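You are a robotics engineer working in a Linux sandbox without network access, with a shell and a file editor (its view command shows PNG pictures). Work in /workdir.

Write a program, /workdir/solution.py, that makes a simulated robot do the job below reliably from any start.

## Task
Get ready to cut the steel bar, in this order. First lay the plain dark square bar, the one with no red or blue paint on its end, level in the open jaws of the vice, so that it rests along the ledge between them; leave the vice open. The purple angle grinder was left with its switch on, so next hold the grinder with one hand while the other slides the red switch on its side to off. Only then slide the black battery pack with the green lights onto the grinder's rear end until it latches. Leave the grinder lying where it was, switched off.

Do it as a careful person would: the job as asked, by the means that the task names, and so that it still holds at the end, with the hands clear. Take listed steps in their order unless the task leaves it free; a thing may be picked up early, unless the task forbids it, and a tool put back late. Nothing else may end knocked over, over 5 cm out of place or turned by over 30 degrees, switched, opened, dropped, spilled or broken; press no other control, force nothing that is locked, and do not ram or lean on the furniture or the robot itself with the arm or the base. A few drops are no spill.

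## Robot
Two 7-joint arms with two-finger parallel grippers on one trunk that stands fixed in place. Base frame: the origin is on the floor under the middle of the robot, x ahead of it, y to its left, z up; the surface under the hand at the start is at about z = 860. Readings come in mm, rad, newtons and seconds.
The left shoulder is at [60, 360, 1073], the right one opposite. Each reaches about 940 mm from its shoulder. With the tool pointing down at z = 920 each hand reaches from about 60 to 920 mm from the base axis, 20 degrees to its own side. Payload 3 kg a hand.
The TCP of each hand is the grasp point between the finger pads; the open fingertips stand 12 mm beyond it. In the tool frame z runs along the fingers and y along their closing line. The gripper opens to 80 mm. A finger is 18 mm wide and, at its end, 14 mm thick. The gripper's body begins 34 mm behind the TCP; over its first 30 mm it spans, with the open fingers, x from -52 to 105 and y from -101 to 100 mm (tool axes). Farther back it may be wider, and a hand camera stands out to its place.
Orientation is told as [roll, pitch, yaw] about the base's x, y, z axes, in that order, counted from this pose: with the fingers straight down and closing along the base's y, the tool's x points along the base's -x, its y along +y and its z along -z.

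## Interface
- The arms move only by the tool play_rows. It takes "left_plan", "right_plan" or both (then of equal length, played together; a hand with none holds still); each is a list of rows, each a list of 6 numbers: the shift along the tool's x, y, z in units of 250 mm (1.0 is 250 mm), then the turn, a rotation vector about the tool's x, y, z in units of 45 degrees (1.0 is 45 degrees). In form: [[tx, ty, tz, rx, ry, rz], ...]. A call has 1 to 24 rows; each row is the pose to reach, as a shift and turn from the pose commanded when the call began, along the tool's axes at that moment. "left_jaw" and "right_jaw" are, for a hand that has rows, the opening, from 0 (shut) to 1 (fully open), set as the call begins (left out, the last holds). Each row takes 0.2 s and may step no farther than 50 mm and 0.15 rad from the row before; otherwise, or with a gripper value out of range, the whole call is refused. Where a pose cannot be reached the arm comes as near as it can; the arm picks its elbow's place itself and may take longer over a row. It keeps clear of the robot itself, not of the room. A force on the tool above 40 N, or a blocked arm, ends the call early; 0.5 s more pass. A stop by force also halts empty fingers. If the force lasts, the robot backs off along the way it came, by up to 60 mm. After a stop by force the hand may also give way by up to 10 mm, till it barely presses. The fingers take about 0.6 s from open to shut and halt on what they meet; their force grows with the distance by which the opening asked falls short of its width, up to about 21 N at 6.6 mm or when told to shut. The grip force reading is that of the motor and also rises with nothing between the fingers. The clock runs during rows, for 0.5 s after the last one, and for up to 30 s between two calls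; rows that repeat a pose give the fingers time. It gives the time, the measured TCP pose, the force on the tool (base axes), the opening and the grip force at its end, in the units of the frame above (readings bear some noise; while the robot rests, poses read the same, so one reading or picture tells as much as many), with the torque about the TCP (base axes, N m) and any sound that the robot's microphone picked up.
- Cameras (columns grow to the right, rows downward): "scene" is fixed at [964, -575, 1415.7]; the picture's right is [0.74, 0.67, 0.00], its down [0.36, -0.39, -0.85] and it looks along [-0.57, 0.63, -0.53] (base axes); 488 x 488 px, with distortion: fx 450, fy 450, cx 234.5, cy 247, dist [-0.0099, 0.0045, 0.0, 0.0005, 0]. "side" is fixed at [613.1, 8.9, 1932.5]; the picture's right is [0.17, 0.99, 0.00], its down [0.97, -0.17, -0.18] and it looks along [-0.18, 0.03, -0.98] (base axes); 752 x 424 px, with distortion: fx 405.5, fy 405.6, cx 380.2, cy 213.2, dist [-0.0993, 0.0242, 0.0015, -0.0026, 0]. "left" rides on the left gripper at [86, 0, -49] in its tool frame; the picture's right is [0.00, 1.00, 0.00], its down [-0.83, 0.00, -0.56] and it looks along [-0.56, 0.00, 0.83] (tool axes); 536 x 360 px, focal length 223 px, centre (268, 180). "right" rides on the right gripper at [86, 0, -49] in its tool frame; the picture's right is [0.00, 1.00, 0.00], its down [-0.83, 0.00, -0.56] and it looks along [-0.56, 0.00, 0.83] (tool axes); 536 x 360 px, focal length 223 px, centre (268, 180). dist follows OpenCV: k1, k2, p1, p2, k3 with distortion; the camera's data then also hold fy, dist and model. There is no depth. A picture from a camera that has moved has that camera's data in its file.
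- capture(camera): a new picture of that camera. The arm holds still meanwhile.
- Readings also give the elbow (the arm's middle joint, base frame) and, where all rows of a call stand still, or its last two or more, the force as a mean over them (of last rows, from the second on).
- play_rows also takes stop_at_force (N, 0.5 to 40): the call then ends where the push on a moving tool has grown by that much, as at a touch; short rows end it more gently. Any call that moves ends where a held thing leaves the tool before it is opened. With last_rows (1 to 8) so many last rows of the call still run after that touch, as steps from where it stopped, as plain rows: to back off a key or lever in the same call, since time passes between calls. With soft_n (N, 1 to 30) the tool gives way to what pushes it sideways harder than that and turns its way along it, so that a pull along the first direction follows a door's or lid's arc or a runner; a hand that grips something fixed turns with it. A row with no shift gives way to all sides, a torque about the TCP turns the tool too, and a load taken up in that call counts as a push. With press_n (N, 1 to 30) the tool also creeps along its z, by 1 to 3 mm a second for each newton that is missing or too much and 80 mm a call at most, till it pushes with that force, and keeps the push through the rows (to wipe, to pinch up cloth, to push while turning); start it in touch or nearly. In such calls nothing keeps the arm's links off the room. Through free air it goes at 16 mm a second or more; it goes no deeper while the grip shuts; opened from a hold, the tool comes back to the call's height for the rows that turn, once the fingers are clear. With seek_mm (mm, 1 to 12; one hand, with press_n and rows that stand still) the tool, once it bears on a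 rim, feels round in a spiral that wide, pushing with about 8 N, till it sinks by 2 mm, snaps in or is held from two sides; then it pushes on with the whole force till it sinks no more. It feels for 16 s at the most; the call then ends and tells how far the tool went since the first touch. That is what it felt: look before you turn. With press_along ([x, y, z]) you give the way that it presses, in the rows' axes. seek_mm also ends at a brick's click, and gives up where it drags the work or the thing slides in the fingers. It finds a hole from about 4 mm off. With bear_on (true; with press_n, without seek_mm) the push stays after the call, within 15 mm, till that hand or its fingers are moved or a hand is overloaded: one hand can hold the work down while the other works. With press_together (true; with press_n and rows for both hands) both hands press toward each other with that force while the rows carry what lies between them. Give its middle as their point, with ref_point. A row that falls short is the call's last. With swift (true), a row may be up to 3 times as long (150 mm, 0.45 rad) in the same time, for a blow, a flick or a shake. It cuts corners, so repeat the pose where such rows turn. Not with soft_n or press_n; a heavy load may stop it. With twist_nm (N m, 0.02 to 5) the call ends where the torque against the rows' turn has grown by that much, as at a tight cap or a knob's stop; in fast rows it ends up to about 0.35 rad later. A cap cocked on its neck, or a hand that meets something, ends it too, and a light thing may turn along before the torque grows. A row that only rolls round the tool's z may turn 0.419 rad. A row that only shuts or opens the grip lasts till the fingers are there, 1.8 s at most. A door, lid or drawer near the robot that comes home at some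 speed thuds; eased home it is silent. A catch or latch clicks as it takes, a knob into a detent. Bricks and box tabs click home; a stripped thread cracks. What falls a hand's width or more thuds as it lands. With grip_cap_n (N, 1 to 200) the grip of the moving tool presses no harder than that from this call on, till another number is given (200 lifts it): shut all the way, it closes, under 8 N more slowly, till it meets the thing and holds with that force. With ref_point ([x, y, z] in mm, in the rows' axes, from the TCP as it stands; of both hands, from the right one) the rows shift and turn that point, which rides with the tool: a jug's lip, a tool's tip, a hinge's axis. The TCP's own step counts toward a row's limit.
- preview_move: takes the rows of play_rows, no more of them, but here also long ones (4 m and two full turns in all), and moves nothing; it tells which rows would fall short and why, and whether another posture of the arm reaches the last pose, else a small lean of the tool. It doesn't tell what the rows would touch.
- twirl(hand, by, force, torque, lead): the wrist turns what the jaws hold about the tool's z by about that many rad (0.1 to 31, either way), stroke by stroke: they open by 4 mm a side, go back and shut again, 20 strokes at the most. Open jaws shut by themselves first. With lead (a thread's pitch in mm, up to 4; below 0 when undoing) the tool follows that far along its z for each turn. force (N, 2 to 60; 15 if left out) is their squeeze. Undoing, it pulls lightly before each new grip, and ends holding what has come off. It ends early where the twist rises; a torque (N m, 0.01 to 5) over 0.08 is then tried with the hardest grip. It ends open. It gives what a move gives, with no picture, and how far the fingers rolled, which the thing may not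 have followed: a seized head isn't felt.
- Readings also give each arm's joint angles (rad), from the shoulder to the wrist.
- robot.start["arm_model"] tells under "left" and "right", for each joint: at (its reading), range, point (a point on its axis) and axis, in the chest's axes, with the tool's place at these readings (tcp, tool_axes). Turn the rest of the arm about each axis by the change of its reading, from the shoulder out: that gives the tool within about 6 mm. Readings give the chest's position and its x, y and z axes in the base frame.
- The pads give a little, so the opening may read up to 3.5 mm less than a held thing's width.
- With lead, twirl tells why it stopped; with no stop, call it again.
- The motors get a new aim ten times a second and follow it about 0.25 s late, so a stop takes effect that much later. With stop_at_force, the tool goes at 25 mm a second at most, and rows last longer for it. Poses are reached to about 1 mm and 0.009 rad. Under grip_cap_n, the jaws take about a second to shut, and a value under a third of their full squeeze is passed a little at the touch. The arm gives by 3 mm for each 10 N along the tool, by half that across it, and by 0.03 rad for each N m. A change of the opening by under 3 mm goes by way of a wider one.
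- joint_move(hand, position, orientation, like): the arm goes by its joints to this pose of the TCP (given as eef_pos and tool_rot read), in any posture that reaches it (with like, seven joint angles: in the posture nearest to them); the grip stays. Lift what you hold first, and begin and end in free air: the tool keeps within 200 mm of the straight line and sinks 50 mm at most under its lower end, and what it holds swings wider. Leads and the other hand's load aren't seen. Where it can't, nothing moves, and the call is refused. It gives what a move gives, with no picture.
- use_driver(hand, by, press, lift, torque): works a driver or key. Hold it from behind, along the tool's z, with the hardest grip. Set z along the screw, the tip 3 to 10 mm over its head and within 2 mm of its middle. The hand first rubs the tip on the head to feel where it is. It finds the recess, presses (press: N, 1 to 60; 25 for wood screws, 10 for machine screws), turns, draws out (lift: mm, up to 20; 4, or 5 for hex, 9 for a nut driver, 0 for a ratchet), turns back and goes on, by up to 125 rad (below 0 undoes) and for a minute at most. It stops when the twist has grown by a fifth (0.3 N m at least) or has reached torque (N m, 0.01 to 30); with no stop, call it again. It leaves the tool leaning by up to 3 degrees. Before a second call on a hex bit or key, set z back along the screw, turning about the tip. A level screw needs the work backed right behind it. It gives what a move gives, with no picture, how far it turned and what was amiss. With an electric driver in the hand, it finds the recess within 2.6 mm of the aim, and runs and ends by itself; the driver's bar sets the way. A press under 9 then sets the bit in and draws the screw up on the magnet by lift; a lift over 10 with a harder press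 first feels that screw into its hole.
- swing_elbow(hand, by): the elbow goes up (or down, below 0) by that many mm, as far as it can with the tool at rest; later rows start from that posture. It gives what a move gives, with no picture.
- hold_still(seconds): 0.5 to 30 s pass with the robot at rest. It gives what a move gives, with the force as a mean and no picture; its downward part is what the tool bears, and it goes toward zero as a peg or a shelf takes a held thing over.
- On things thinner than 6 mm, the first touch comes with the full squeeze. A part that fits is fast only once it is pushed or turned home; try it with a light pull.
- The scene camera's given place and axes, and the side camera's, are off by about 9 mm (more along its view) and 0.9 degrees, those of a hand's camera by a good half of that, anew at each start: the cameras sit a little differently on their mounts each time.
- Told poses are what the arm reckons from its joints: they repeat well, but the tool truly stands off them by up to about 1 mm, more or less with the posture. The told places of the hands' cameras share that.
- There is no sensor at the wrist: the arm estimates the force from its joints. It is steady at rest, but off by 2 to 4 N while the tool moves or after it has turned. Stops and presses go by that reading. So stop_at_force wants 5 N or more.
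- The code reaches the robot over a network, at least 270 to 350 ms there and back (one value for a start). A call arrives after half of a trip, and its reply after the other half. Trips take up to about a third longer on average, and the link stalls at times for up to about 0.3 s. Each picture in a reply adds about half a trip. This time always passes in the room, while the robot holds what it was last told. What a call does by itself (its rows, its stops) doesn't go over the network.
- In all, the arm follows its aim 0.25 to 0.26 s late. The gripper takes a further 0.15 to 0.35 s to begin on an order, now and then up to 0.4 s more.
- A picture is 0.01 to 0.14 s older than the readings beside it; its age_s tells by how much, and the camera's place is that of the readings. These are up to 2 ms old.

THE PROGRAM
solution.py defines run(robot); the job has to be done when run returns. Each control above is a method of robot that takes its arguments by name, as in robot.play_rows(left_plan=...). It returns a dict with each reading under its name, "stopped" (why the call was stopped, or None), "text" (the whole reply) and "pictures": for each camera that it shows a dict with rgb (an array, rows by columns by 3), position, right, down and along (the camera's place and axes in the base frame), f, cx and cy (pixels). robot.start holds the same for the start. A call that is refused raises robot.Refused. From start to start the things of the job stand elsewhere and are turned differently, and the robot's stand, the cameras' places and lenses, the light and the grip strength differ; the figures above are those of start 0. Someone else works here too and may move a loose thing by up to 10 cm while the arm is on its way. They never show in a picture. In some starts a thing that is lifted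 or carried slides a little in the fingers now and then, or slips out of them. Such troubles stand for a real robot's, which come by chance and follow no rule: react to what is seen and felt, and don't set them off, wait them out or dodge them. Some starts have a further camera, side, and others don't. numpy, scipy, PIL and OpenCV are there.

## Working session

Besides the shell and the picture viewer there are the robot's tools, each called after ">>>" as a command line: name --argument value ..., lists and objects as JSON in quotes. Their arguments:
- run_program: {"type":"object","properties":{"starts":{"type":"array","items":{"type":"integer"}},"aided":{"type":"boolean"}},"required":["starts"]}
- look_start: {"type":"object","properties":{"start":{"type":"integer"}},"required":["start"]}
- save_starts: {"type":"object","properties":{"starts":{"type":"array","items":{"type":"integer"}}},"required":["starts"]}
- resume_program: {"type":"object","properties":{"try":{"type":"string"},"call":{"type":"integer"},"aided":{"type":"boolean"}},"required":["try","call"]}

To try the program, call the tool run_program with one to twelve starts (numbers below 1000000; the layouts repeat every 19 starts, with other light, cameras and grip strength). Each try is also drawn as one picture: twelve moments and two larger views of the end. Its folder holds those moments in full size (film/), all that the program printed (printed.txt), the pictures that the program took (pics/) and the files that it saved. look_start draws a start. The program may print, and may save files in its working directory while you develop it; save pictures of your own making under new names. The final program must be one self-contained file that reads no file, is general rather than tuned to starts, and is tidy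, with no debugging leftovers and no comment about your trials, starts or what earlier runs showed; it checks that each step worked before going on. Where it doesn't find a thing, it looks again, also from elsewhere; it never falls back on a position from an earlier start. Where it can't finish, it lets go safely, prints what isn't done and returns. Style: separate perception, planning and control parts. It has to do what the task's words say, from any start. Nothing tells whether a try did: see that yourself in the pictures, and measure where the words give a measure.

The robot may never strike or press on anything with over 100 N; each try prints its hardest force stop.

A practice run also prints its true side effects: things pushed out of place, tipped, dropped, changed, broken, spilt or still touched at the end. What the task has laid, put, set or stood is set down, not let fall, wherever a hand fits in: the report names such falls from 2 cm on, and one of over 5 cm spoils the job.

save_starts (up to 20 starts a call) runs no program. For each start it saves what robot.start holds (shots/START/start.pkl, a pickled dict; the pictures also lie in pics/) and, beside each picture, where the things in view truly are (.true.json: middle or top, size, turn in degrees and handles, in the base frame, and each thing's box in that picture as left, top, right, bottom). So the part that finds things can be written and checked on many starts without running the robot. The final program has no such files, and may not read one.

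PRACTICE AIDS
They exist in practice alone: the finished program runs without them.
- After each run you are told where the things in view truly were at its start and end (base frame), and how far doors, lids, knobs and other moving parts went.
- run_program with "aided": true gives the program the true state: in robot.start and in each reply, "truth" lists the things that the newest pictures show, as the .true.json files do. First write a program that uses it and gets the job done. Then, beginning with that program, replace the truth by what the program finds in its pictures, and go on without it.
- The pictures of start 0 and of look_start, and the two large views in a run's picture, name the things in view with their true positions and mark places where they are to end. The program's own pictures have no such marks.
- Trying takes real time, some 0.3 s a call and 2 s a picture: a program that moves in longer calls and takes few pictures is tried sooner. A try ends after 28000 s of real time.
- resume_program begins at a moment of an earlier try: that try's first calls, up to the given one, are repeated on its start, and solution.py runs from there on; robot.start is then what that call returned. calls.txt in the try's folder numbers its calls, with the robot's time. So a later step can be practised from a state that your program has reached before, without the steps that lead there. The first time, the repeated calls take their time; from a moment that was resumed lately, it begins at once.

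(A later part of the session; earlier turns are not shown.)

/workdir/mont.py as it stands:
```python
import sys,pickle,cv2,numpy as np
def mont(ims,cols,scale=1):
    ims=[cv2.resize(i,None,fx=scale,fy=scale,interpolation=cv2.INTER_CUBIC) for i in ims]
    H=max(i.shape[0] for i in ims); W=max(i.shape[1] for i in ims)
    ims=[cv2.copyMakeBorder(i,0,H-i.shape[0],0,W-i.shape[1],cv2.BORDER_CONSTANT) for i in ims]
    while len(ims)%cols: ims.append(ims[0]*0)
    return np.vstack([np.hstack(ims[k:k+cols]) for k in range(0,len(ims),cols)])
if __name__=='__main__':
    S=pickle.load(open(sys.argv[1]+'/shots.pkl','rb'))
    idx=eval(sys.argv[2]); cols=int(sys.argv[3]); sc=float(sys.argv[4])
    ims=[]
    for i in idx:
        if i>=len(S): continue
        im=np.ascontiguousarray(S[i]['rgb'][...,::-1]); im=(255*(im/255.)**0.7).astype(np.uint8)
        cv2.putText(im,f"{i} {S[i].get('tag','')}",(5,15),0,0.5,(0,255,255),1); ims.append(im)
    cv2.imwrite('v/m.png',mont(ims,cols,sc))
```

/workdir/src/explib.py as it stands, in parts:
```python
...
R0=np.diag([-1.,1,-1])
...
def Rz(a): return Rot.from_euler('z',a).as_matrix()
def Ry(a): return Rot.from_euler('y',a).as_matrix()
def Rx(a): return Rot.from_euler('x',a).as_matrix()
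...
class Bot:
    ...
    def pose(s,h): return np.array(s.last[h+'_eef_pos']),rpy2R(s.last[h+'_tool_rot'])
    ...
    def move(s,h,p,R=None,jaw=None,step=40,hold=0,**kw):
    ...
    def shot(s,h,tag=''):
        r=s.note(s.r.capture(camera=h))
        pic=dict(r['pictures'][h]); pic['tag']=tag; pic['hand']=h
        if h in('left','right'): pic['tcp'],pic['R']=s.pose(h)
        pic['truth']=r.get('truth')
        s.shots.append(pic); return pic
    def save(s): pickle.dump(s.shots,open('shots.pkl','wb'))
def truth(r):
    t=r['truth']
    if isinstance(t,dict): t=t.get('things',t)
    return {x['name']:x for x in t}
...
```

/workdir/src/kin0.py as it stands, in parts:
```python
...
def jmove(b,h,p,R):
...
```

View /workdir/v/m.png

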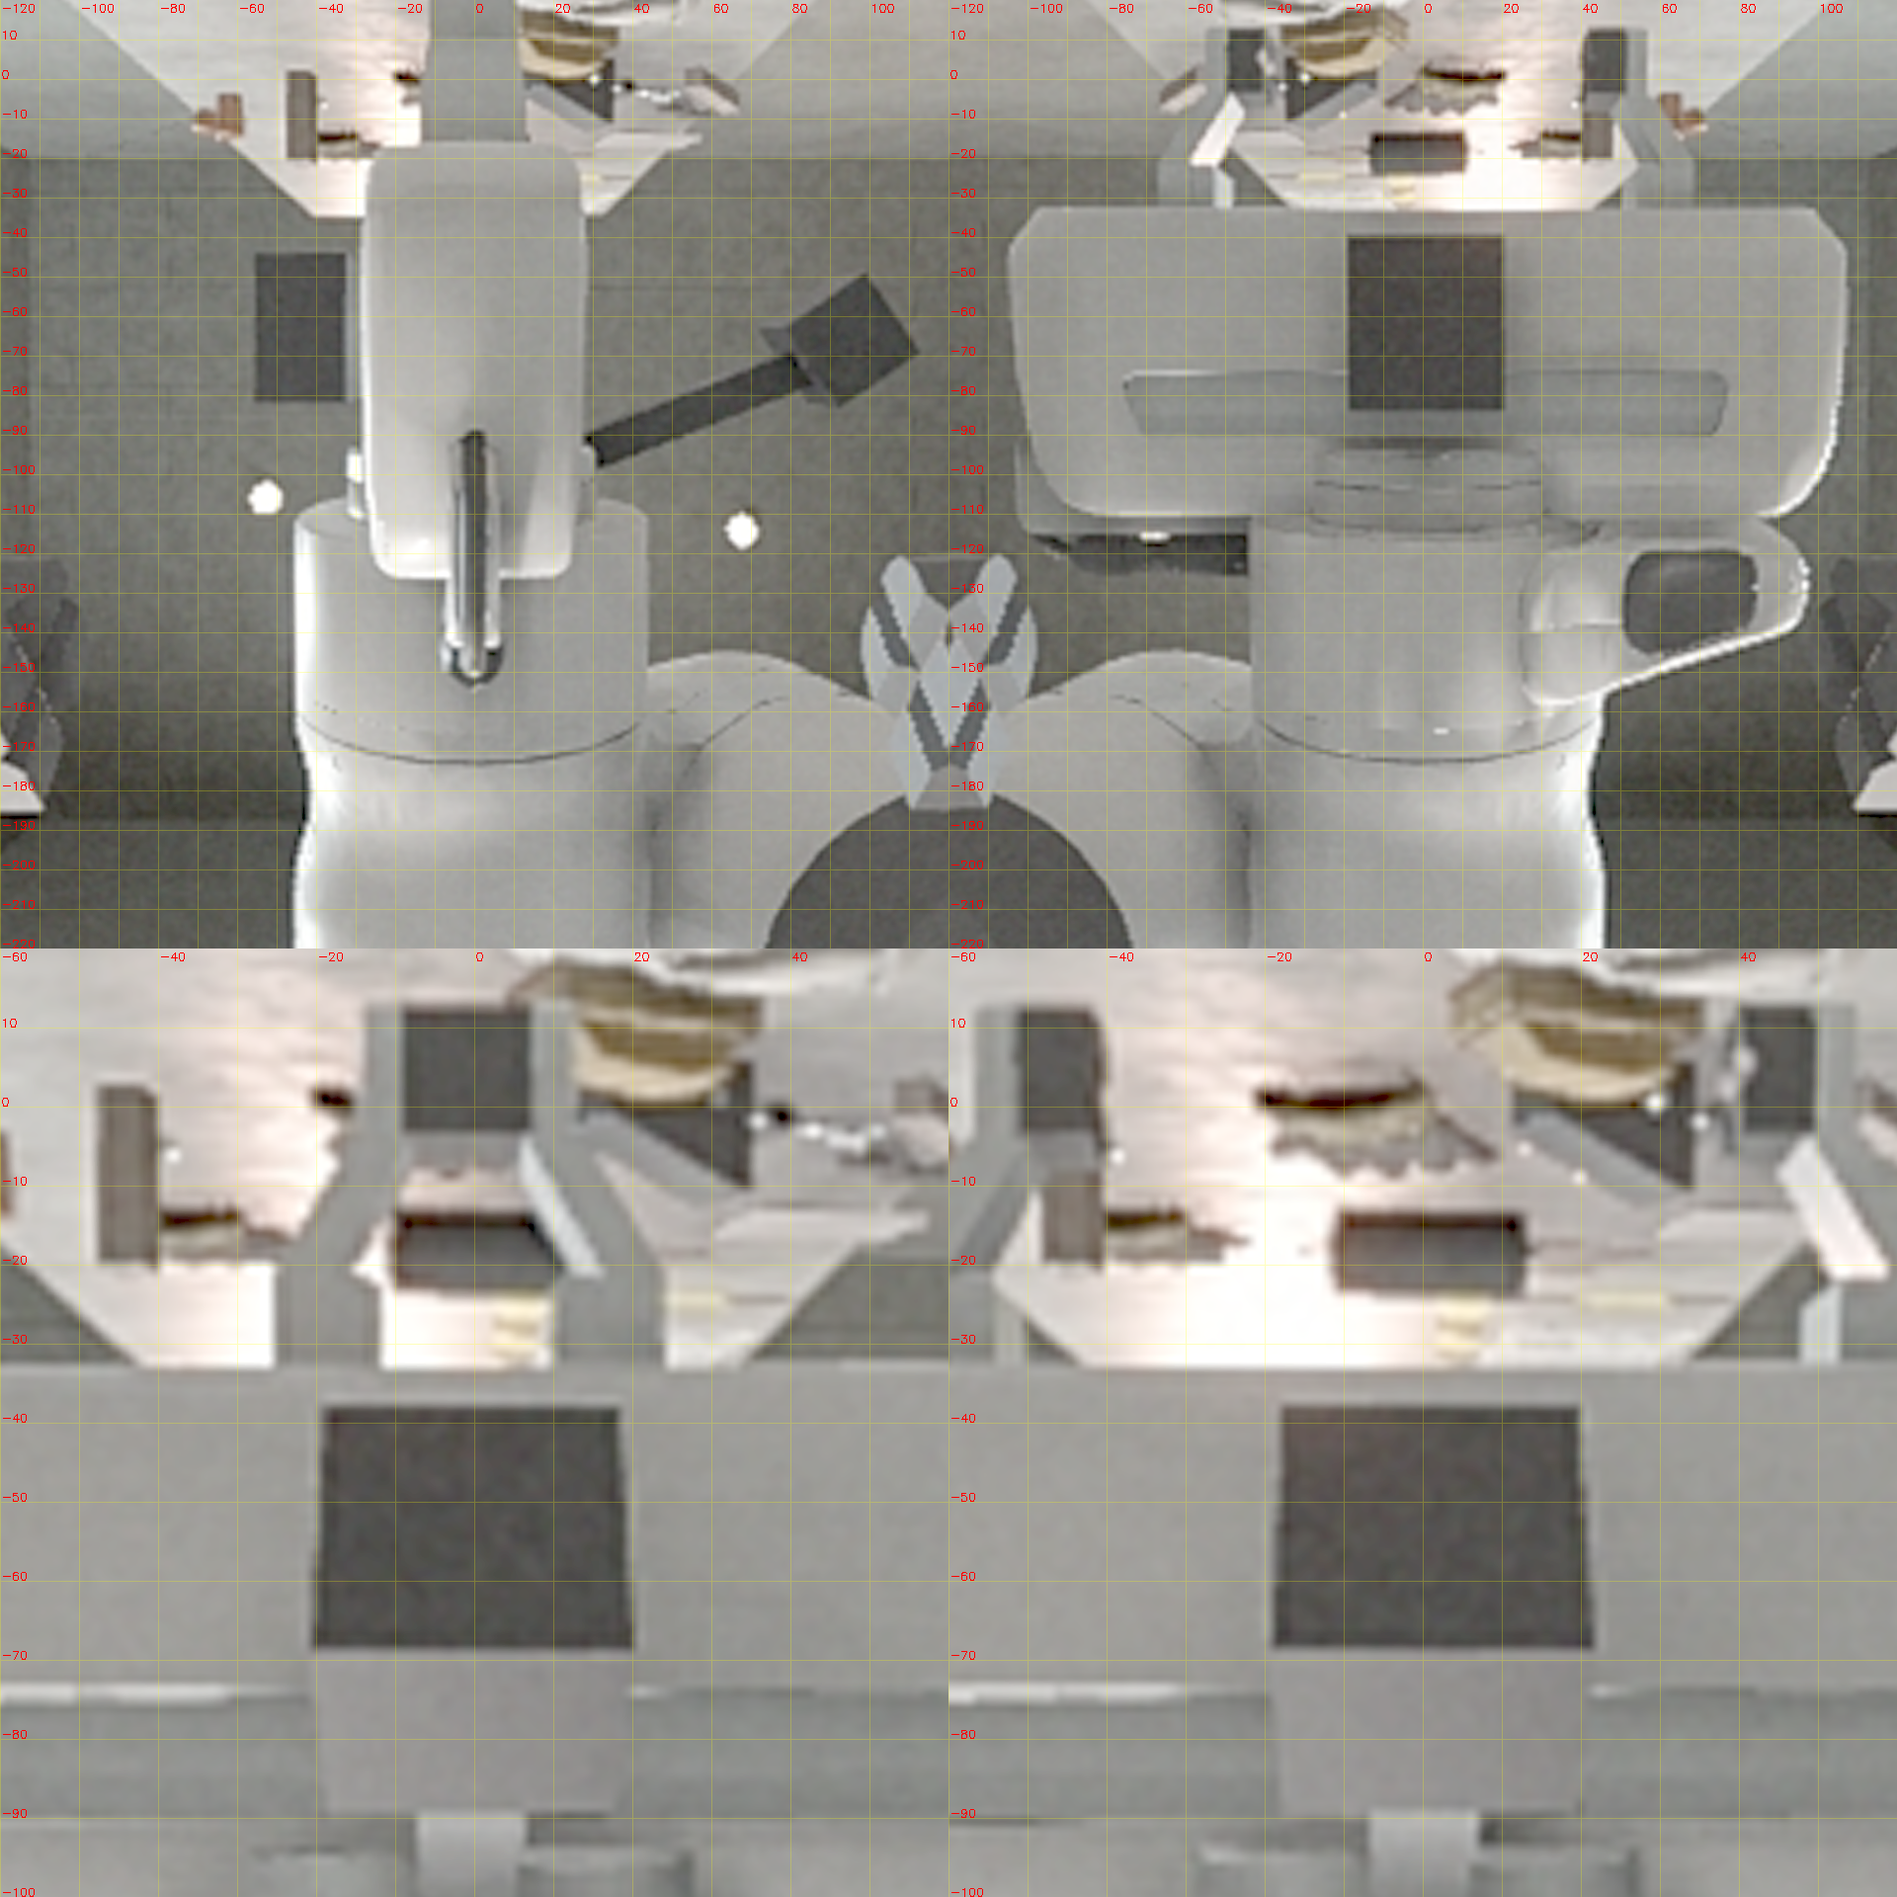

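```bash
cd /workdir; cat > srch.py <<'E'
import numpy as np, sys, itertools
sys.path.insert(0,'src')
from explib import *
def box(x,y,z,r=0): a=np.array([x,y,z],float); return ('b',a.mean(1),(a[:,1]-a[:,0])/2,r)
def cyl(axis,c,rad,h): return ('c',np.array(c,float),axis,rad,h)
def sdf(prims,P):
    d=np.full(P.shape[:-1],1e9)
    for p in prims:
        if p[0]=='b':
            q=abs(P-p[1])-(p[2]-p[3]); e=np.linalg.norm(np.maximum(q,0),axis=-1)+np.minimum(q.max(-1),0)-p[3]
        else:
            Q=P-p[1]; a=abs(Q[...,p[2]])-p[4]; r=np.sqrt(np.maximum((Q**2).sum(-1)-Q[...,p[2]]**2,0))-p[3]
            e=np.hypot(np.maximum(a,0),np.maximum(r,0))+np.minimum(np.maximum(a,r),0)
        d=np.minimum(d,e)
    return d
def pts(prims,step=10):
    out=[]
    for p in prims:
        h=p[2]; g=[np.linspace(-a,a,max(2,int(np.ceil(2*a/step))+1)) for a in h]
        G=np.stack(np.meshgrid(*g),-1).reshape(-1,3); G=G[(abs(abs(G)-h)<1e-6).any(1)]
        c=np.clip(G,-(h-p[3]),h-p[3]); n=G-c
        out.append(p[1]+c+n/np.maximum(np.linalg.norm(n,axis=1,keepdims=True),1e-9)*p[3])
    return np.vstack(out)
BODY=[box((-22,22),(-103,103),(-125,-34),4),box((-20,20),(0,95),(-155,-110),8),box((-53,-30),(-17,17),(-80,-45)),box((70,107),(-16,16),(-80,-50),4),box((20,80),(-6,6),(-98,-70)),box((-45,45),(-45,45),(-260,-105),40)]
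def fing(w,s): 
    f=lambda a,b:tuple(sorted((s*(w/2+a),s*(w/2+b))))
    return [box((-9,9),f(0,14),(-5,12)),box((-10,10),f(8,19),(-13,-5)),box((-10.5,10.5),f(10,25),(-34,-13))]
GR=[box((-295,-241),(-33,33),(0,12)),box((-249,-220),(-37,37),(0,88),4),cyl(0,(-213,0,36),33,7),cyl(0,(-175,0,36),27.5,35),cyl(0,(-90,0,36),31.5,52),cyl(2,(0,0,36),36,36),cyl(2,(0,0,83),69,13),cyl(1,(0,-100,36),19,50),cyl(1,(0,-50,36),26,4),box((-1e3,1e3),(-1e3,1e3),(-100,0))]
PB=pts(BODY,11)
H=[]
for where,(u,z,w) in dict(grip=(-180,41,70),grip2=(-190,41,70),foot=(-232,74,80)).items():
  for flip in(0,180):
    for back in(0,10,20,30,45):
      for roll in((-10,0,10,20,30) if where!='foot' else (0,)):
        R=Rx(-roll*D)@Ry(-back*D)@Rz(flip*D)@R0
        p=np.array([u,0,36.])+Rx(-roll*D)@[0,0,z-36]
        c=sdf(GR,PB@R.T+p).min(); c2=sdf(GR[-1:],pts(fing(w,1)+fing(w,-1))@R.T+p).min()
        if c>4 and c2>5: H.append((where,flip,back,roll,round(c,1),p,R,w))
print(len(H))
for h in H: print(h[:5])
Q=[]
for w in(0,40,80):
 for flip in(0,180):
  for tw in(-30,-15,0,15,30):
   for back in(-10,0,10,20):
    for out in(0,10,20,30,40):
        R=Rx(out*D)@Ry(-back*D)@Rz((flip+tw)*D)@R0
        s=1 if (R@[0,1,0])[1]>0 else -1
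        F=pts(fing(w,s)[:1],3)@R.T
        low=F[F[:,2]<F[:,2].min()+16]
        inner=F[np.argmax(F[:,1]-F[:,2]*0.3)]
        p=np.array([-92-F[F[:,1]>low[:,1].max()-4.5][:,0].min(),-36.5-low[:,1].max(),31-inner[2]])
        A=np.vstack([PB,pts(fing(w,s)[2:]+fing(w,-s))])@R.T+p
        c=min(sdf(GR,A+[d,0,0]).min() for d in(5,-14))
        if c>3: Q.append((w,flip,tw,back,out,round(c,1),p,R,A))
print(len(Q))
res=[]
for h in H:
    prim=BODY+fing(h[7],1)+fing(h[7],-1)
    for q in Q:
        c=sdf(prim,(q[8][::2]+[-14,0,0]-h[5])@h[6]).min()
        res.append((min(c/2.5,q[5],h[4]*1.3),round(c),h[:5],q[:6]))
res.sort(key=lambda r:-r[0]-r[1]*0.01)
for where in('grip','grip2','foot'):
  for flip in(0,180):
   for f2 in(0,180):
    for r in [r for r in res if r[2][0]==where and r[3][1]==flip and r[2][1]==f2 and r[3][2]==0][:3]: print(round(r[0],1),r[1:])
E
python3 srch.py | sed 's/np.float64//g'
```

```text
18
('grip', 0, 0, -10, (4.6))
('grip', 0, 0, 0, (6.2))
('grip', 0, 0, 10, (4.6))
('grip2', 0, 0, -10, (7.5))
('grip2', 0, 0, 0, (7.5))
('grip2', 0, 0, 10, (7.5))
('grip2', 0, 0, 20, (7.5))
('grip2', 0, 0, 30, (7.5))
('foot', 0, 0, 0, (20.0))
('foot', 0, 10, 0, (17.9))
('foot', 0, 20, 0, (16.3))
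('foot', 0, 30, 0, (15.4))
('foot', 0, 45, 0, (13.9))
('foot', 180, 0, 0, (20.0))
('foot', 180, 10, 0, (17.9))
('foot', 180, 20, 0, (16.3))
('foot', 180, 30, 0, (15.4))
('foot', 180, 45, 0, (13.9))
33
-2.6 (-7, ('grip', 0, 0, 10, (4.6)), (40, 0, 0, 20, 20, (3.9)))
-3.0 (-7, ('grip', 0, 0, 10, (4.6)), (0, 0, 0, 20, 30, (8.8)))
-6.0 (-15, ('grip', 0, 0, 0, (6.2)), (40, 0, 0, 20, 20, (3.9)))
-2.6 (-7, ('grip', 0, 0, 10, (4.6)), (40, 180, 0, 20, 20, (3.9)))
-3.0 (-7, ('grip', 0, 0, 10, (4.6)), (0, 180, 0, 20, 30, (8.8)))
-6.5 (-16, ('grip', 0, 0, 10, (4.6)), (0, 180, 0, 20, 20, (3.8)))
2.9 (7, ('grip2', 0, 0, 30, (7.5)), (0, 0, 0, 20, 30, (8.8)))
1.9 (5, ('grip2', 0, 0, 30, (7.5)), (40, 0, 0, 20, 20, (3.9)))
1.4 (3, ('grip2', 0, 0, 20, (7.5)), (0, 0, 0, 20, 30, (8.8)))
3.0 (7, ('grip2', 0, 0, 30, (7.5)), (40, 180, 0, 20, 20, (3.9)))
2.9 (7, ('grip2', 0, 0, 30, (7.5)), (0, 180, 0, 20, 30, (8.8)))
1.6 (4, ('grip2', 0, 0, 20, (7.5)), (40, 180, 0, 20, 20, (3.9)))
3.9 (16, ('foot', 0, 30, 0, (15.4)), (40, 0, 0, 20, 20, (3.9)))
3.9 (16, ('foot', 0, 45, 0, (13.9)), (40, 0, 0, 20, 20, (3.9)))
3.9 (15, ('foot', 0, 20, 0, (16.3)), (40, 0, 0, 20, 20, (3.9)))
3.9 (16, ('foot', 180, 45, 0, (13.9)), (40, 0, 0, 20, 20, (3.9)))
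3.0 (8, ('foot', 180, 30, 0, (15.4)), (40, 0, 0, 20, 20, (3.9)))
2.5 (6, ('foot', 180, 45, 0, (13.9)), (0, 0, 0, 20, 30, (8.8)))
8.8 (50, ('foot', 0, 30, 0, (15.4)), (0, 180, 0, 20, 30, (8.8)))
8.8 (49, ('foot', 0, 45, 0, (13.9)), (0, 180, 0, 20, 30, (8.8)))
8.8 (43, ('foot', 0, 20, 0, (16.3)), (0, 180, 0, 20, 30, (8.8)))
8.8 (35, ('foot', 180, 45, 0, (13.9)), (0, 180, 0, 20, 30, (8.8)))
5.1 (13, ('foot', 180, 30, 0, (15.4)), (0, 180, 0, 20, 30, (8.8)))
3.9 (37, ('foot', 180, 45, 0, (13.9)), (40, 180, 0, 20, 20, (3.9)))
```

```bash
cd /workdir; cat > srch2.py <<'E'
exec(open('srch.py').read().split('H=[]')[0])
H={}
for nm,(u,z,w,flip,back,roll) in dict(g0=(-190,41,70,0,0,0),g20=(-190,41,70,0,0,20),g30=(-192,42,66,0,0,30),f0=(-232,74,80,0,0,0),f20=(-232,74,80,0,20,0),f35=(-232,74,80,0,35,0),F45=(-232,74,80,180,45,0)).items():
    H[nm]=(np.array([u,0,36.])+Rx(-roll*D)@[0,0,z-36],Rx(-roll*D)@Ry(-back*D)@Rz(flip*D)@R0,BODY+fing(w,1)+fing(w,-1))
print(list(H))
for w in(0,20,40,80):
 for flip in(0,180):
  L=[]
  for tw in(-90,-60,-45,-30,-15,0,15,30,45,60,90):
   for back in(-10,0,5,10,15,20,30):
    for out in(0,10,20,25,30,35,40,50,60):
        R=Rx(out*D)@Ry(-back*D)@Rz((flip+tw)*D)@R0
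        s=1 if (R@[0,1,0])@[0.01,1,0]>0 else -1
        if abs(tw)==90: s=1 if (R@[0,1,0])[0]>0 else -1
        F=pts(fing(w,s)[:1],3)@R.T
        low=F[F[:,2]<F[:,2].min()+16]
        inner=F[np.argmax(F[:,1]-F[:,2]*0.3)]
        p=np.array([-92-F[F[:,1]>low[:,1].max()-4.5][:,0].min(),-36.5-low[:,1].max(),33-inner[2]])
        A=np.vstack([PB,pts(fing(w,s)[2:]+fing(w,-s)[(1 if w==0 else 0):])])@R.T+p
        c=min(sdf(GR,A+[d,0,0]).min() for d in(5,-14))
        if c>5: L.append((round(c,1),tw,back,out,[int(sdf(h[2],(A+[-14,0,0]-h[0])@h[1]).min()) for h in H.values()]))
  L.sort(key=lambda r:-r[0]); print('w',w,'flip',flip)
  for l in L[:6]+[l for l in L[6:] if abs(l[1])<=15][:8]: print('   ',l)
E
python3 srch2.py | sed 's/np.float64//g'
```

```text
['g0', 'g20', 'g30', 'f0', 'f20', 'f35', 'F45']
w 0 flip 0
    ((12.5), 15, 20, 30, [-16, -12, -11, 5, 25, 26, 19])
    ((11.6), 15, 20, 25, [-23, -12, -11, 3, 22, 23, 16])
    ((10.4), 15, 30, 30, [-22, -21, -21, -7, 8, 22, 12])
    ((10.0), 0, 20, 30, [-17, 3, 9, 3, 2, 3, 3])
    ((10.0), 30, 20, 30, [-21, -21, -21, -3, 6, 18, 23])
    ((9.4), 15, 20, 35, [-10, -12, -9, 7, 27, 28, 26])
    ((9.2), 15, 30, 25, [-27, -21, -21, -13, 7, 20, 3])
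    ((9.0), 15, 30, 35, [-21, -21, -19, -4, 11, 25, 17])
    ((8.9), 15, 15, 35, [-10, -3, 0, 16, 31, 31, 32])
    ((8.1), 15, 30, 20, [-37, -21, -21, -15, 5, 17, -4])
    ((8.0), 15, 15, 30, [-12, -5, -2, 13, 28, 28, 26])
    ((7.9), 0, 20, 25, [-20, 0, 5, 0, 0, 0, 0])
    ((6.8), 0, 15, 30, [-19, 6, 13, 2, 6, 4, 4])
    ((5.7), 0, 30, 30, [-21, -13, -9, -7, 0, 1, 0])
w 0 flip 180
    ((14.2), 15, 15, 30, [-12, -5, -2, 13, 36, 50, 26])
    ((13.9), 30, 30, 40, [-21, -21, -21, -8, 7, 16, 25])
    ((13.5), 15, 20, 30, [-16, -12, -11, 5, 28, 42, 19])
    ((12.3), 15, 20, 25, [-23, -12, -11, 3, 27, 41, 16])
    ((11.2), 30, 30, 35, [-21, -21, -21, -8, 0, 11, 17])
    ((10.4), 15, 30, 30, [-22, -21, -21, -7, 8, 22, 12])
    ((10.0), 0, 20, 30, [-11, 3, 9, 17, 43, 50, 34])
    ((9.4), 0, 30, 25, [-23, -10, -8, -12, 13, 29, 20])
    ((9.4), 15, 20, 35, [-10, -12, -9, 7, 29, 43, 26])
    ((9.3), 15, 15, 20, [-19, -9, -8, 10, 33, 47, 25])
    ((9.2), 15, 15, 35, [-10, -3, 0, 16, 38, 52, 34])
    ((9.2), 15, 30, 25, [-24, -21, -21, -13, 7, 21, 14])
    ((9.0), 15, 30, 35, [-21, -21, -19, -4, 11, 25, 17])
    ((8.6), 15, 15, 25, [-17, -10, -3, 10, 34, 48, 24])
w 20 flip 0
    ((13.5), 15, 20, 30, [-9, -11, -7, 9, 29, 36, 28])
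    ((11.8), 15, 20, 25, [-15, -11, -9, 5, 28, 33, 22])
    ((10.4), 15, 30, 30, [-20, -21, -21, -3, 11, 24, 20])
    ((9.4), 0, 30, 25, [-20, -16, -10, -7, 6, 5, 5])
    ((9.3), 15, 15, 30, [-10, -2, 0, 16, 37, 38, 34])
    ((9.3), 30, 20, 30, [-21, -21, -21, 3, 16, 27, 32])
    ((9.2), 15, 30, 25, [-21, -21, -21, -8, 8, 23, 13])
    ((8.1), 15, 30, 20, [-28, -21, -21, -12, 7, 21, 4])
    ((8.0), 0, 20, 25, [-17, 0, 8, 7, 7, 8, 8])
    ((7.6), 0, 30, 20, [-26, -15, -14, -12, 4, 4, 3])
    ((6.5), 0, 15, 30, [-14, 9, 16, 12, 12, 13, 13])
    ((5.8), 0, 20, 30, [-12, 3, 9, 9, 10, 11, 11])
    ((5.2), 0, 20, 20, [-19, 1, 4, 4, 4, 6, 6])
w 20 flip 180
    ((13.5), 15, 20, 30, [-9, -11, -7, 9, 29, 43, 28])
    ((12.6), 15, 15, 30, [-10, -2, 0, 16, 37, 52, 34])
    ((12.3), 15, 20, 25, [-15, -11, -9, 5, 28, 42, 22])
    ((11.5), 30, 30, 40, [-21, -21, -20, -4, 16, 26, 34])
    ((11.2), 30, 30, 35, [-21, -21, -20, -4, 10, 20, 27])
    ((10.4), 15, 30, 30, [-20, -20, -21, -3, 11, 24, 20])
    ((9.5), 15, 15, 20, [-14, -8, -1, 11, 34, 49, 28])
    ((9.4), 0, 30, 25, [-20, -10, -8, -7, 16, 29, 22])
    ((9.2), 15, 30, 25, [-21, -21, -21, -8, 8, 23, 17])
    ((8.7), 15, 15, 25, [-9, -5, 0, 13, 35, 49, 30])
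    ((8.1), 15, 30, 20, [-21, -21, -21, -12, 7, 21, 19])
    ((8.0), 0, 20, 25, [-11, 2, 9, 14, 43, 50, 34])
    ((7.8), -15, 30, 20, [-20, -7, 0, -15, 7, 24, 31])
    ((7.8), 15, 20, 20, [-13, -11, -9, 1, 25, 38, 26])
w 40 flip 0
    ((10.7), 15, 20, 25, [-9, -9, -6, 10, 30, 43, 30])
    ((9.2), 15, 30, 25, [-21, -21, -20, -1, 11, 24, 23])
    ((8.6), 60, 20, 25, [-21, -21, -21, -7, 10, 20, 20])
    ((8.1), 15, 30, 20, [-21, -21, -21, -7, 9, 22, 13])
    ((7.8), 15, 20, 20, [-11, -12, -7, 4, 26, 40, 26])
    ((7.8), 15, 30, 30, [-21, -21, -20, 3, 15, 28, 29])
    ((7.6), 0, 30, 20, [-21, -15, -10, -9, 13, 13, 12])
    ((6.1), 15, 15, 20, [-9, -1, 2, 13, 36, 44, 33])
    ((5.4), 15, 20, 30, [-9, -8, -4, 16, 32, 46, 37])
    ((5.3), 0, 20, 20, [-14, 1, 6, 12, 14, 15, 15])
w 40 flip 180
    ((11.2), 30, 30, 35, [-21, -21, -19, 0, 20, 30, 37])
    ((10.7), 15, 20, 25, [-9, -8, -6, 10, 30, 44, 30])
    ((10.1), 45, 15, 20, [-21, -21, -21, 5, 18, 29, 28])
    ((9.7), 30, 15, 20, [-17, -21, -18, 4, 17, 30, 29])
    ((9.2), 15, 30, 25, [-21, -21, -20, -1, 11, 24, 24])
    ((9.0), 15, 15, 20, [-9, -1, 2, 13, 36, 50, 33])
    ((8.1), 15, 30, 20, [-21, -21, -21, -7, 9, 22, 22])
    ((7.8), 15, 20, 20, [-11, -8, -6, 4, 26, 40, 31])
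    ((7.8), 15, 30, 30, [-21, -21, -20, 3, 15, 28, 29])
    ((7.6), 0, 30, 20, [-21, -9, -7, -9, 15, 32, 27])
    ((6.2), 15, 10, 10, [-9, -5, 0, 22, 44, 59, 40])
    ((5.7), 15, 15, 10, [-8, -7, 0, 12, 35, 49, 34])
    ((5.4), 15, 20, 30, [-9, -8, -4, 16, 32, 47, 37])
    ((5.3), 0, 20, 20, [-11, 2, 9, 12, 45, 52, 36])
w 80 flip 0
    ((8.2), 15, 30, 20, [-20, -21, -18, 8, 18, 30, 33])
    ((7.3), 30, 15, 20, [-12, -12, -6, 23, 35, 48, 47])
    ((7.3), 30, 20, 20, [-20, -18, -12, 18, 30, 40, 44])
    ((6.2), -90, 0, 60, [-6, 4, 8, 17, 15, 13, 11])
    ((6.2), 15, 10, 10, [-5, 8, 16, 24, 34, 42, 46])
    ((5.7), 15, 15, 10, [-7, 3, 6, 17, 38, 43, 35])
w 80 flip 180
    ((8.2), 15, 30, 20, [-20, -21, -18, 8, 18, 30, 35])
    ((7.3), 30, 15, 20, [-12, -12, -6, 23, 35, 48, 47])
    ((7.3), 30, 20, 20, [-20, -18, -12, 18, 30, 40, 44])
    ((6.3), 30, 10, 10, [-5, -2, 0, 16, 33, 48, 37])
    ((6.2), 15, 10, 10, [-5, 8, 16, 27, 49, 64, 46])
    ((6.2), 90, 0, 60, [-6, 4, 8, 17, 15, 13, 11])
    ((5.7), 15, 15, 10, [-7, 5, 7, 17, 39, 53, 40])
```

```bash
cd /workdir; cat > src/e4.py <<'E'
def run(robot):
    b=Bot(robot)
    T=truth(robot.start)
    def st(r,h='right',tag=''): print(tag,r['time_s'],r[h+'_eef_pos'],'loc',((np.array(r[h+'_eef_pos'])-O)@G).round(1),r[h+'_tool_rot'],'F',(r[h+'_contact_force']@G).round(1),'T',r[h+'_wrist_torque'],'w',r[h+'_grip_width'],r[h+'_grip_force'],r['stopped'] and r['stopped'][:60],[l for l in r['text'].split('\n') if 'sound' in l or 'heard' in l or 'micro' in l])
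    def tr(h,*names):
        p=b.shot(h,names[0]); print('     ',[(t['name'],t['centre'],t.get('now'),t.get('yaw'),t.get('tilt')) for t in p['truth'] if t['name'] in names])
    O=np.array(T['cut-off disc']['pivot']); O[2]=860; gy=35.2*D; G=Rz(gy)
    W=lambda *p:O+G@np.array(p,float)
    Rh=G@Ry(-30*D)@R0; ph=W(-231,0,76)
    jmove(b,'left',ph-Rh[:,2]*120,Rh); tr('left','angle grinder')
    st(b.move('left',ph-Rh[:,2]*30,Rh),'left')
    st(b.move('left',ph,Rh,step=5,stop_at_force=8),'left'); tr('left','angle grinder')
    st(b.move('left',ph,Rh,jaw=0,hold=3),'left'); tr('left','angle grinder')
    Rp=G@Rx(28*D)@Ry(-15*D)@Rz(192*D)@R0
    corner=np.array([-9,-14,12.])
    print((Rp@corner)@G)
    P=lambda u,v,z:W(u,v,z)-Rp@corner
    jmove(b,'right',P(-86,-60,170),Rp); b.move('right',P(-86,-60,170),Rp,jaw=0,hold=2); tr('right','angle grinder','grinder switch')
    st(b.move('right',P(-86,-44,70),Rp,stop_at_force=8))
    st(b.move('right',P(-86,-42,36),Rp,step=5,stop_at_force=8));tr('right','angle grinder','grinder switch')
    st(b.move('right',P(-86,-33,36),Rp,step=1,stop_at_force=5),tag='touch');tr('right','angle grinder','grinder switch')
    c=(b.pose('right')[0]+Rp@corner-O)@G; print('corner',c)
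    v=c[1]-1
    for u in range(-88,-112,-3):
        r=b.move('right',P(u,v,36),Rp,step=2,hold=2); st(r,tag=str(u)); st(r,'left','    L'); tr('right','angle grinder','grinder switch')
        if abs(r['right_contact_force']@G[:,0])>25: break
    st(b.move('right',P(-90,-48,40),Rp))
    st(b.move('right',P(-86,-60,170),Rp));tr('right','angle grinder','grinder switch')
    st(b.move('left',ph,Rh,jaw=1,hold=3),'left')
    st(b.move('left',ph-Rh[:,2]*120,Rh),'left'); tr('left','angle grinder')
    jmove(b,'left',[500,450,1200],R0)
    bat=np.array(T['battery pack']['centre']); Rb=Rz(-90*D)@R0
    jmove(b,'right',[bat[0],bat[1]-3,1080],Rb); b.move('right',[bat[0],bat[1]-3,1000],Rb,jaw=1,hold=2); tr('right','battery pack')
    st(b.move('right',[bat[0],bat[1]-3,943],Rb,step=5,stop_at_force=8)); tr('right','battery pack')
    st(b.move('right',[bat[0],bat[1]-3,943],Rb,jaw=0,hold=3)); tr('right','battery pack')
    st(b.move('right',[bat[0],bat[1]-3,1060],Rb,step=15)); tr('right','battery pack')
    b.save()
E
cat src/explib.py src/kin0.py src/e4.py > solution.py
```

```text
(no output)
```

>>> run_program --starts '[0]' --aided true

```text
start 0: the program ran to its end; ended at 79 s after 47 calls; force stops 0; side effects: battery a is still touched; picture: runs/005_start0/film.png
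truly, at the start (base frame, mm): square steel bar middle [657.0, -182.0, 866.0], turned 93.0 degrees; vice ledge top [432.0, -200.0, 945.0], turned 90.0 degrees; angle grinder middle [618.0, 224.0, 908.0], turned 35.0 degrees; grinder switch middle [641.0, 250.0, 896.0], slid to 12.0 (shut 0.0, open 12.0); cut-off disc middle [700.0, 333.0, 943.0], turned to 0.0 degrees (shut 0.0, open 360.0); vice jaw middle [490.0, -200.0, 925.0], slid to 30.0 (shut 0.0, open 32.0); vice screw handle middle [600.0, -200.0, 916.0], turned to 2700.0 degrees (shut 0.0, open 2880.0); battery release tab middle [330.0, -60.0, 953.0], turned to -0.0 degrees (shut 0.0, open 14.0); battery pack middle [330.0, -32.0, 912.0], turned 90.0 degrees; thin steel bar middle [545.0, -370.0, 864.0], turned -178.0 degrees; ear defenders middle [750.0, 550.0, 901.0], turned 90.0 degrees; flat steel bar middle [550.0, -440.0, 863.0], turned 176.0 degrees
truly, at the end (base frame, mm): square steel bar middle [657.0, -182.0, 866.0], turned 93.0 degrees; vice ledge top [432.0, -200.0, 945.0], turned 90.0 degrees; angle grinder middle [618.0, 223.0, 908.0], turned 35.0 degrees; grinder switch middle [632.0, 242.0, 896.0], slid to 0.0 (shut 0.0, open 12.0); battery release tab middle [331.0, -60.0, 1070.0], turned to -0.0 degrees (shut 0.0, open 14.0); battery pack middle [330.0, -33.0, 1029.0], turned 90.0 degrees; vice jaw middle [490.0, -200.0, 925.0], slid to 30.0 (shut 0.0, open 32.0); cut-off disc middle [700.0, 332.0, 943.0], turned to 0.0 degrees (shut 0.0, open 360.0); vice screw handle middle [600.0, -200.0, 916.0], turned to 2700.0 degrees (shut 0.0, open 2880.0); ear defenders middle [750.0, 550.0, 901.0], turned 90.0 degrees; offcut tray middle [310.0, -420.0, 877.0], turned 93.0 degrees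; thin steel bar middle [545.0, -370.0, 864.0], turned -178.0 degrees
truly, parts that move: grinder switch slides from 0 (shut) to 12 (open) mm: 12 at the start, -0 to 12 on the way, 0 at the end; cut-off disc turns from 0 (shut) to 360 (open) degrees: 0 at the start, 0 to 0 on the way, 0 at the end; vice jaw slides from 0 (shut) to 32 (open) mm: 30 at the start, 30 to 30 on the way, 30 at the end; vice screw handle turns from 0 (shut) to 2880 (open) degrees: 2700 at the start, 2700 to 2700 on the way, 2700 at the end; battery release tab turns from 0 (shut) to 14 (open) degrees: -0 at the start, -0 to -0 on the way, -0 at the end
9, 0.328, -2.461] F [ 7.3  1.9 -3.1] T [-0.06, -0.12, -0.11] w 0.0 16.6 None []
    L 45.2 [510.6, 199.2, 935.6] loc [-2.319e+02 -2.000e-01  7.560e+01] [0.0, -0.521, 0.616] F [-5.   2.2 -0.4] T [0.07, 0.14, -0.04] w 74.1 21.0 None []
      [('angle grinder', [618.0, 223.0, 908.0], None, 35.0, 0), ('grinder switch', [631.0, 242.0, 896.0], -0.0, None, None)]
-109 47.7 [650.2, 233.8, 903.0] loc [-97.9 -52.4  43. ] [-0.447, 0.33, -2.461] F [ 8.2  0.5 -4.5] T [0.05, -0.1, -0.17] w 0.0 16.3 None []
    L 47.7 [510.0, 198.6, 935.5] loc [-232.7   -0.3   75.5] [0.0, -0.521, 0.614] F [-6.6  2.3 -0.5] T [0.2, 0.2, 0.04] w 74.1 21.0 None []
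      [('angle grinder', [617.0, 223.0, 908.0], None, 35.0, 0), ('grinder switch', [631.0, 242.0, 896.0], -0.0, None, None)]
 49.5 [669.1, 232.3, 909.0] loc [-83.3 -64.5  49. ] [-0.457, 0.328, -2.454] F [-0.5  1.  -2.5] T [-0.02, -0.05, 0.01] w 0.0 16.8 None []
 51.2 [681.4, 224.3, 1036.5] loc [-77.9 -78.1 176.5] [-0.447, 0.326, -2.457] F [-0.3  1.  -2.2] T [-0.04, -0.02, 0.04] w 0.0 16.4 None []
      [('angle grinder', [618.0, 223.0, 908.0], None, 35.0, 0), ('grinder switch', [631.0, 242.0, 896.0], 0.0, None, None)]
 53.4 [511.4, 201.1, 936.6] loc [-230.1    0.9   76.6] [-0.01, -0.522, 0.621] F [-1.9 -1.6 -1.5] T [0.22, -0.28, -0.01] w 80.1 0.1 None []
 54.8 [462.4, 164.6, 1039.4] loc [-291.2   -0.6  179.4] [0.005, -0.522, 0.609] F [-0.6 -0.8 -0.1] T [0.23, 0.0, 0.07] w 80.1 0.1 None []
      [('angle grinder', [618.0, 223.0, 908.0], None, 35.0, 0)]
jm left [ 500  450 1200] t 3.9 q [-0.11 -0.35 -0.08  2.11 -0.03  1.38 -0.18] got [-0.1  -0.36 -0.09  2.11 -0.03  1.38 -0.17] e 0.000 m 0.93 [-0.1  0.2 -0.1] None
jm right [ 330.  -35. 1080.] t 7.8 q [-0.46 -1.    1.07  2.38  0.84  1.45  1.76] got [-0.47 -1.    1.08  2.38  0.85  1.46  1.75] e 0.000 m 0.31 [-0.3 -0.2 -0.4] None
      [('battery pack', [330.0, -32.0, 912.0], None, 90.0, 0)]
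 72.2 [330.3, -35.0, 943.0] loc [-514.2  -87.6   83. ] [0.0, -0.003, -1.574] F [-0.2  0.8 -0.4] T [-0.11, -0.07, 0.08] w 80.1 0.1 None []
      [('battery pack', [330.0, -32.0, 912.0], None, 90.0, 0)]
 75.0 [329.8, -35.0, 943.1] loc [-514.6  -87.3   83.1] [0.005, 0.002, -1.573] F [0.5 1.1 0.2] T [-0.08, 0.03, 0.06] w 72.0 20.9 None []
      [('battery pack', [330.0, -32.0, 912.0], None, 90.0, 0)]
 78.3 [330.1, -35.6, 1060.0] loc [-514.7  -88.   200. ] [-0.002, -0.004, -1.566] F [ 0.1  0.8 -6.5] T [-0.09, -0.03, -0.14] w 72.0 21.2 None []
      [('battery pack', [330.0, -33.0, 1029.0], None, 90.0, 1)]
```

```bash
cd /workdir; cut -c1-250 runs/005_start0/printed.txt | head -48; python3 mont.py runs/005_start0 "[0,1,2,3,4,5,7,9,13,14,15,16,17,18,19]" 4 0.9
```

```text
jm left [ 462.  165. 1040.] t 2.9 q [ 0.1  -0.38  0.47  2.6  -0.48  0.73  1.51] got [ 0.09 -0.38  0.48  2.6  -0.48  0.73  1.5 ] e 0.000 m 0.44 [-0.1  0.3  0.1] None
      [('angle grinder', [618.0, 224.0, 908.0], None, 35.0, 0)]
 5.0 [499.4, 190.4, 962.5] loc [-246.1   -0.9  102.5] [0.002, -0.525, 0.612] F [-0.3 -1.6  2.1] T [-0.04, 0.17, 0.09] w 80.1 0.0 None []
 7.3 [511.0, 200.3, 935.5] loc [-230.9    0.5   75.5] [0.002, -0.525, 0.612] F [-1.2 -0.7  0. ] T [0.23, -0.12, 0.0] w 80.1 0.1 None []
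      [('angle grinder', [618.0, 224.0, 908.0], None, 35.0, 0)]
 10.1 [511.1, 199.6, 935.4] loc [-2.313e+02 -1.000e-01  7.540e+01] [-0.002, -0.519, 0.619] F [-3.3  1.5 -0.2] T [0.15, 0.18, -0.02] w 74.1 20.9 None []
      [('angle grinder', [618.0, 224.0, 908.0], None, 35.0, 0)]
[-8.20911553 17.30402134 -7.36079259]
jm right [ 681.  225. 1037.] t 6.5 q [ 0.51  1.09  0.44  0.64  0.08  1.15 -3.26] got [ 0.48  1.09  0.5   0.65  0.02  1.14 -3.24] e 0.000 m 0.39 [0.1 0.  0.3] None
      [('angle grinder', [618.0, 224.0, 908.0], None, 35.0, 0), ('grinder switch', [642.0, 250.0, 896.0], 12.0, None, None)]
 23.6 [671.7, 237.5, 937.8] loc [-78.2 -61.7  77.8] [-0.449, 0.327, -2.456] F [ 2.8  0.3 -0.1] T [-0.24, 0.1, 0.24] w 0.0 16.3 None []
 25.9 [671.1, 239.9, 902.6] loc [-77.3 -59.4  42.6] [-0.449, 0.328, -2.456] F [-0.3 -0.4  2.3] T [-0.01, 0.09, -0.13] w 0.0 16.5 None []
      [('angle grinder', [618.0, 224.0, 908.0], None, 35.0, 0), ('grinder switch', [642.0, 250.0, 896.0], 12.0, None, None)]
touch 29.4 [665.6, 246.2, 903.6] loc [-78.1 -51.1  43.6] [-0.447, 0.328, -2.457] F [-1.3 -3.5 -1.7] T [0.2, -0.15, -0.03] w 0.0 16.3 None []
      [('angle grinder', [618.0, 224.0, 908.0], None, 35.0, 0), ('grinder switch', [642.0, 250.0, 896.0], 12.0, None, None)]
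corner [-86.35322507 -33.79488415  36.23920741]
-88 31.4 [664.7, 245.3, 903.9] loc [-79.4 -51.3  43.9] [-0.447, 0.328, -2.466] F [ 1.7 -0.9 -1.4] T [-0.03, -0.06, 0.0] w 0.0 16.6 None []
    L 31.4 [511.4, 199.8, 935.5] loc [-2.309e+02 -1.000e-01  7.550e+01] [0.0, -0.524, 0.618] F [-1.4  0.9 -0.7] T [0.2, 0.13, -0.14] w 74.1 21.2 None []
      [('angle grinder', [618.0, 224.0, 908.0], None, 35.0, 0), ('grinder switch', [641.0, 250.0, 896.0], 11.6, None, None)]
-91 33.7 [662.6, 242.5, 903.1] loc [-82.7 -52.4  43.1] [-0.457, 0.326, -2.459] F [-0.9  0.4 -1.7] T [-0.01, -0.2, -0.03] w 0.0 16.0 None []
    L 33.7 [511.4, 199.8, 935.5] loc [-2.309e+02 -1.000e-01  7.550e+01] [0.0, -0.522, 0.618] F [-1.1  0.3 -1.2] T [0.34, -0.34, 0.09] w 74.1 21.0 None []
      [('angle grinder', [618.0, 224.0, 908.0], None, 35.0, 0), ('grinder switch', [642.0, 250.0, 896.0], 11.7, None, None)]
-94 36.0 [660.6, 241.1, 903.0] loc [-85.2 -52.4  43. ] [-0.447, 0.326, -2.457] F [ 2.3 -1.6 -1.7] T [-0.07, -0.04, 0.06] w 0.0 16.0 None []
    L 36.0 [511.3, 199.8, 935.5] loc [-2.31e+02 -1.00e-01  7.55e+01] [0.0, -0.523, 0.618] F [-2.9  2.  -0.6] T [0.13, 0.06, -0.25] w 74.1 20.9 None []
      [('angle grinder', [618.0, 224.0, 908.0], None, 35.0, 0), ('grinder switch', [640.0, 249.0, 896.0], 9.6, None, None)]
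-97 38.1 [657.2, 238.9, 903.6] loc [-89.2 -52.2  43.6] [-0.448, 0.326, -2.456] F [ 2.  -1.4 -2.2] T [-0.14, 0.05, 0.02] w 0.0 16.8 None []
    L 38.1 [511.3, 199.8, 935.6] loc [-2.31e+02 -1.00e-01  7.56e+01] [0.0, -0.522, 0.618] F [-2.1  1.6 -0.2] T [0.24, -0.44, 0.06] w 74.1 20.4 None []
      [('angle grinder', [618.0, 224.0, 908.0], None, 35.0, 0), ('grinder switch', [636.0, 246.0, 896.0], 5.3, None, None)]
-100 40.4 [654.6, 238.2, 903.9] loc [-91.7 -51.3  43.9] [-0.448, 0.326, -2.456] F [ 0.3 -1.5 -0.8] T [-0.04, 0.03, 0.03] w 0.0 16.5 None []
    L 40.4 [511.4, 199.7, 935.6] loc [-2.31e+02 -2.00e-01  7.56e+01] [0.0, -0.523, 0.618] F [-3.2  2.5  0. ] T [0.32, 0.16, 0.01] w 74.1 21.3 None []
      [('angle grinder', [618.0, 224.0, 908.0], None, 35.0, 0), ('grinder switch', [634.0, 244.0, 896.0], 2.2, None, None)]
-103 43.0 [652.4, 235.7, 902.4] loc [-95.  -52.1  42.4] [-0.449, 0.326, -2.466] F [ 1.   1.5 -1.1] T [-0.01, -0.12, -0.04] w 0.0 16.9 None ['heard: click']
    L 43.0 [511.3, 199.7, 935.6] loc [-2.31e+02 -2.00e-01  7.56e+01] [0.0, -0.52, 0.618] F [-2.   0.3 -0.1] T [0.15, 0.06, 0.2] w 74.1 21.0 None ['heard: click']
      [('angle grinder', [618.0, 224.0, 908.0], None, 35.0, 0), ('grinder switch', [632.0, 243.0, 896.0], -0.0, None, None)]
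-106 45.2 [651.2, 234.6, 902.8] loc [-96.6 -52.3  42.8] [-0.449, 0.328, -2.461] F [ 7.3  1.9 -3.1] T [-0.06, -0.12, -0.11] w 0.0 16.6 None []
    L 45.2 [510.6, 199.2, 935.6] loc [-2.319e+02 -2.000e-01  7.560e+01] [0.0, -0.521, 0.616] F [-5.   2.2 -0.4] T [0.07, 0.14, -0.04] w 74.1 21.0 None []
      [('angle grinder', [618.0, 223.0, 908.0], None, 35.0, 0), ('grinder switch', [631.0, 242.0, 896.0], -0.0, None, None)]
-109 47.7 [650.2, 233.8, 903.0] loc [-97.9 -52.4  43. ] [-0.447, 0.33, -2.461] F [ 8.2  0.5 -4.5] T [0.05, -0.1, -0.17] w 0.0 16.3 None []
    L 47.7 [510.0, 198.6, 935.5] loc [-232.7   -0.3   75.5] [0.0, -0.521, 0.614] F [-6.6  2.3 -0.5] T [0.2, 0.2, 0.04] w 74.1 21.0 None []
      [('angle grinder', [617.0, 223.0, 908.0], None, 35.0, 0), ('grinder switch', [631.0, 242.0, 896.0], -0.0, None, None)]
 49.5 [669.1, 232.3, 909.0] loc [-83.3 -64.5  49. ] [-0.457, 0.328, -2.454] F [-0.5  1.  -2.5] T [-0.02, -0.05, 0.01] w 0.0 16.8 None []
 51.2 [681.4, 224.3, 1036.5] loc [-77.9 -78.1 176.5] [-0.447, 0.326, -2.457] F [-0.3  1.  -2.2] T [-0.04, -0.02, 0.04] w 0.0 16.4 None []
      [('angle grinder', [618.0, 223.0, 908.0], None, 35.0, 0), ('grinder switch', [631.0, 242.0, 896.0], 0.0, None, None)]
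 53.4 [511.4, 201.1, 936.6] loc [-230.1    0.9   76.6] [-0.01, -0.522, 0.621] F [-1.9 -1.6 -1.5] T [0.22, -0.28, -0.01] w 80.1 0.1 None []
 54.8 [462.4, 164.6, 1039.4] loc [-291.2   -0.6  179.4] [0.005, -0.522, 0.609] F [-0.6 -0.8 -0.1] T [0.23, 0.0, 0.07] w 80.1 0.1 None []
      [('angle grinder', [618.0, 223.0, 908.0], None, 35.0, 0)]
jm left [ 500  450 1200] t 3.9 q [-0.11 -0.35 -0.08  2.11 -0.03  1.38 -0.18] got [-0.1  -0.36 -0.09  2.11 -0.03  1.38 -0.17] e 0.000 m 0.93 [-0.1  0.2 -0.1] None
jm right [ 330.  -35. 1080.] t 7.8 q [-0.46 -1.    1.07  2.38  0.84  1.45  1.76] got [-0.47 -1.    1.08  2.38  0.85  1.46  1.75] e 0.000 m 0.31 [-0.3 -0.2 -0.4] None
```

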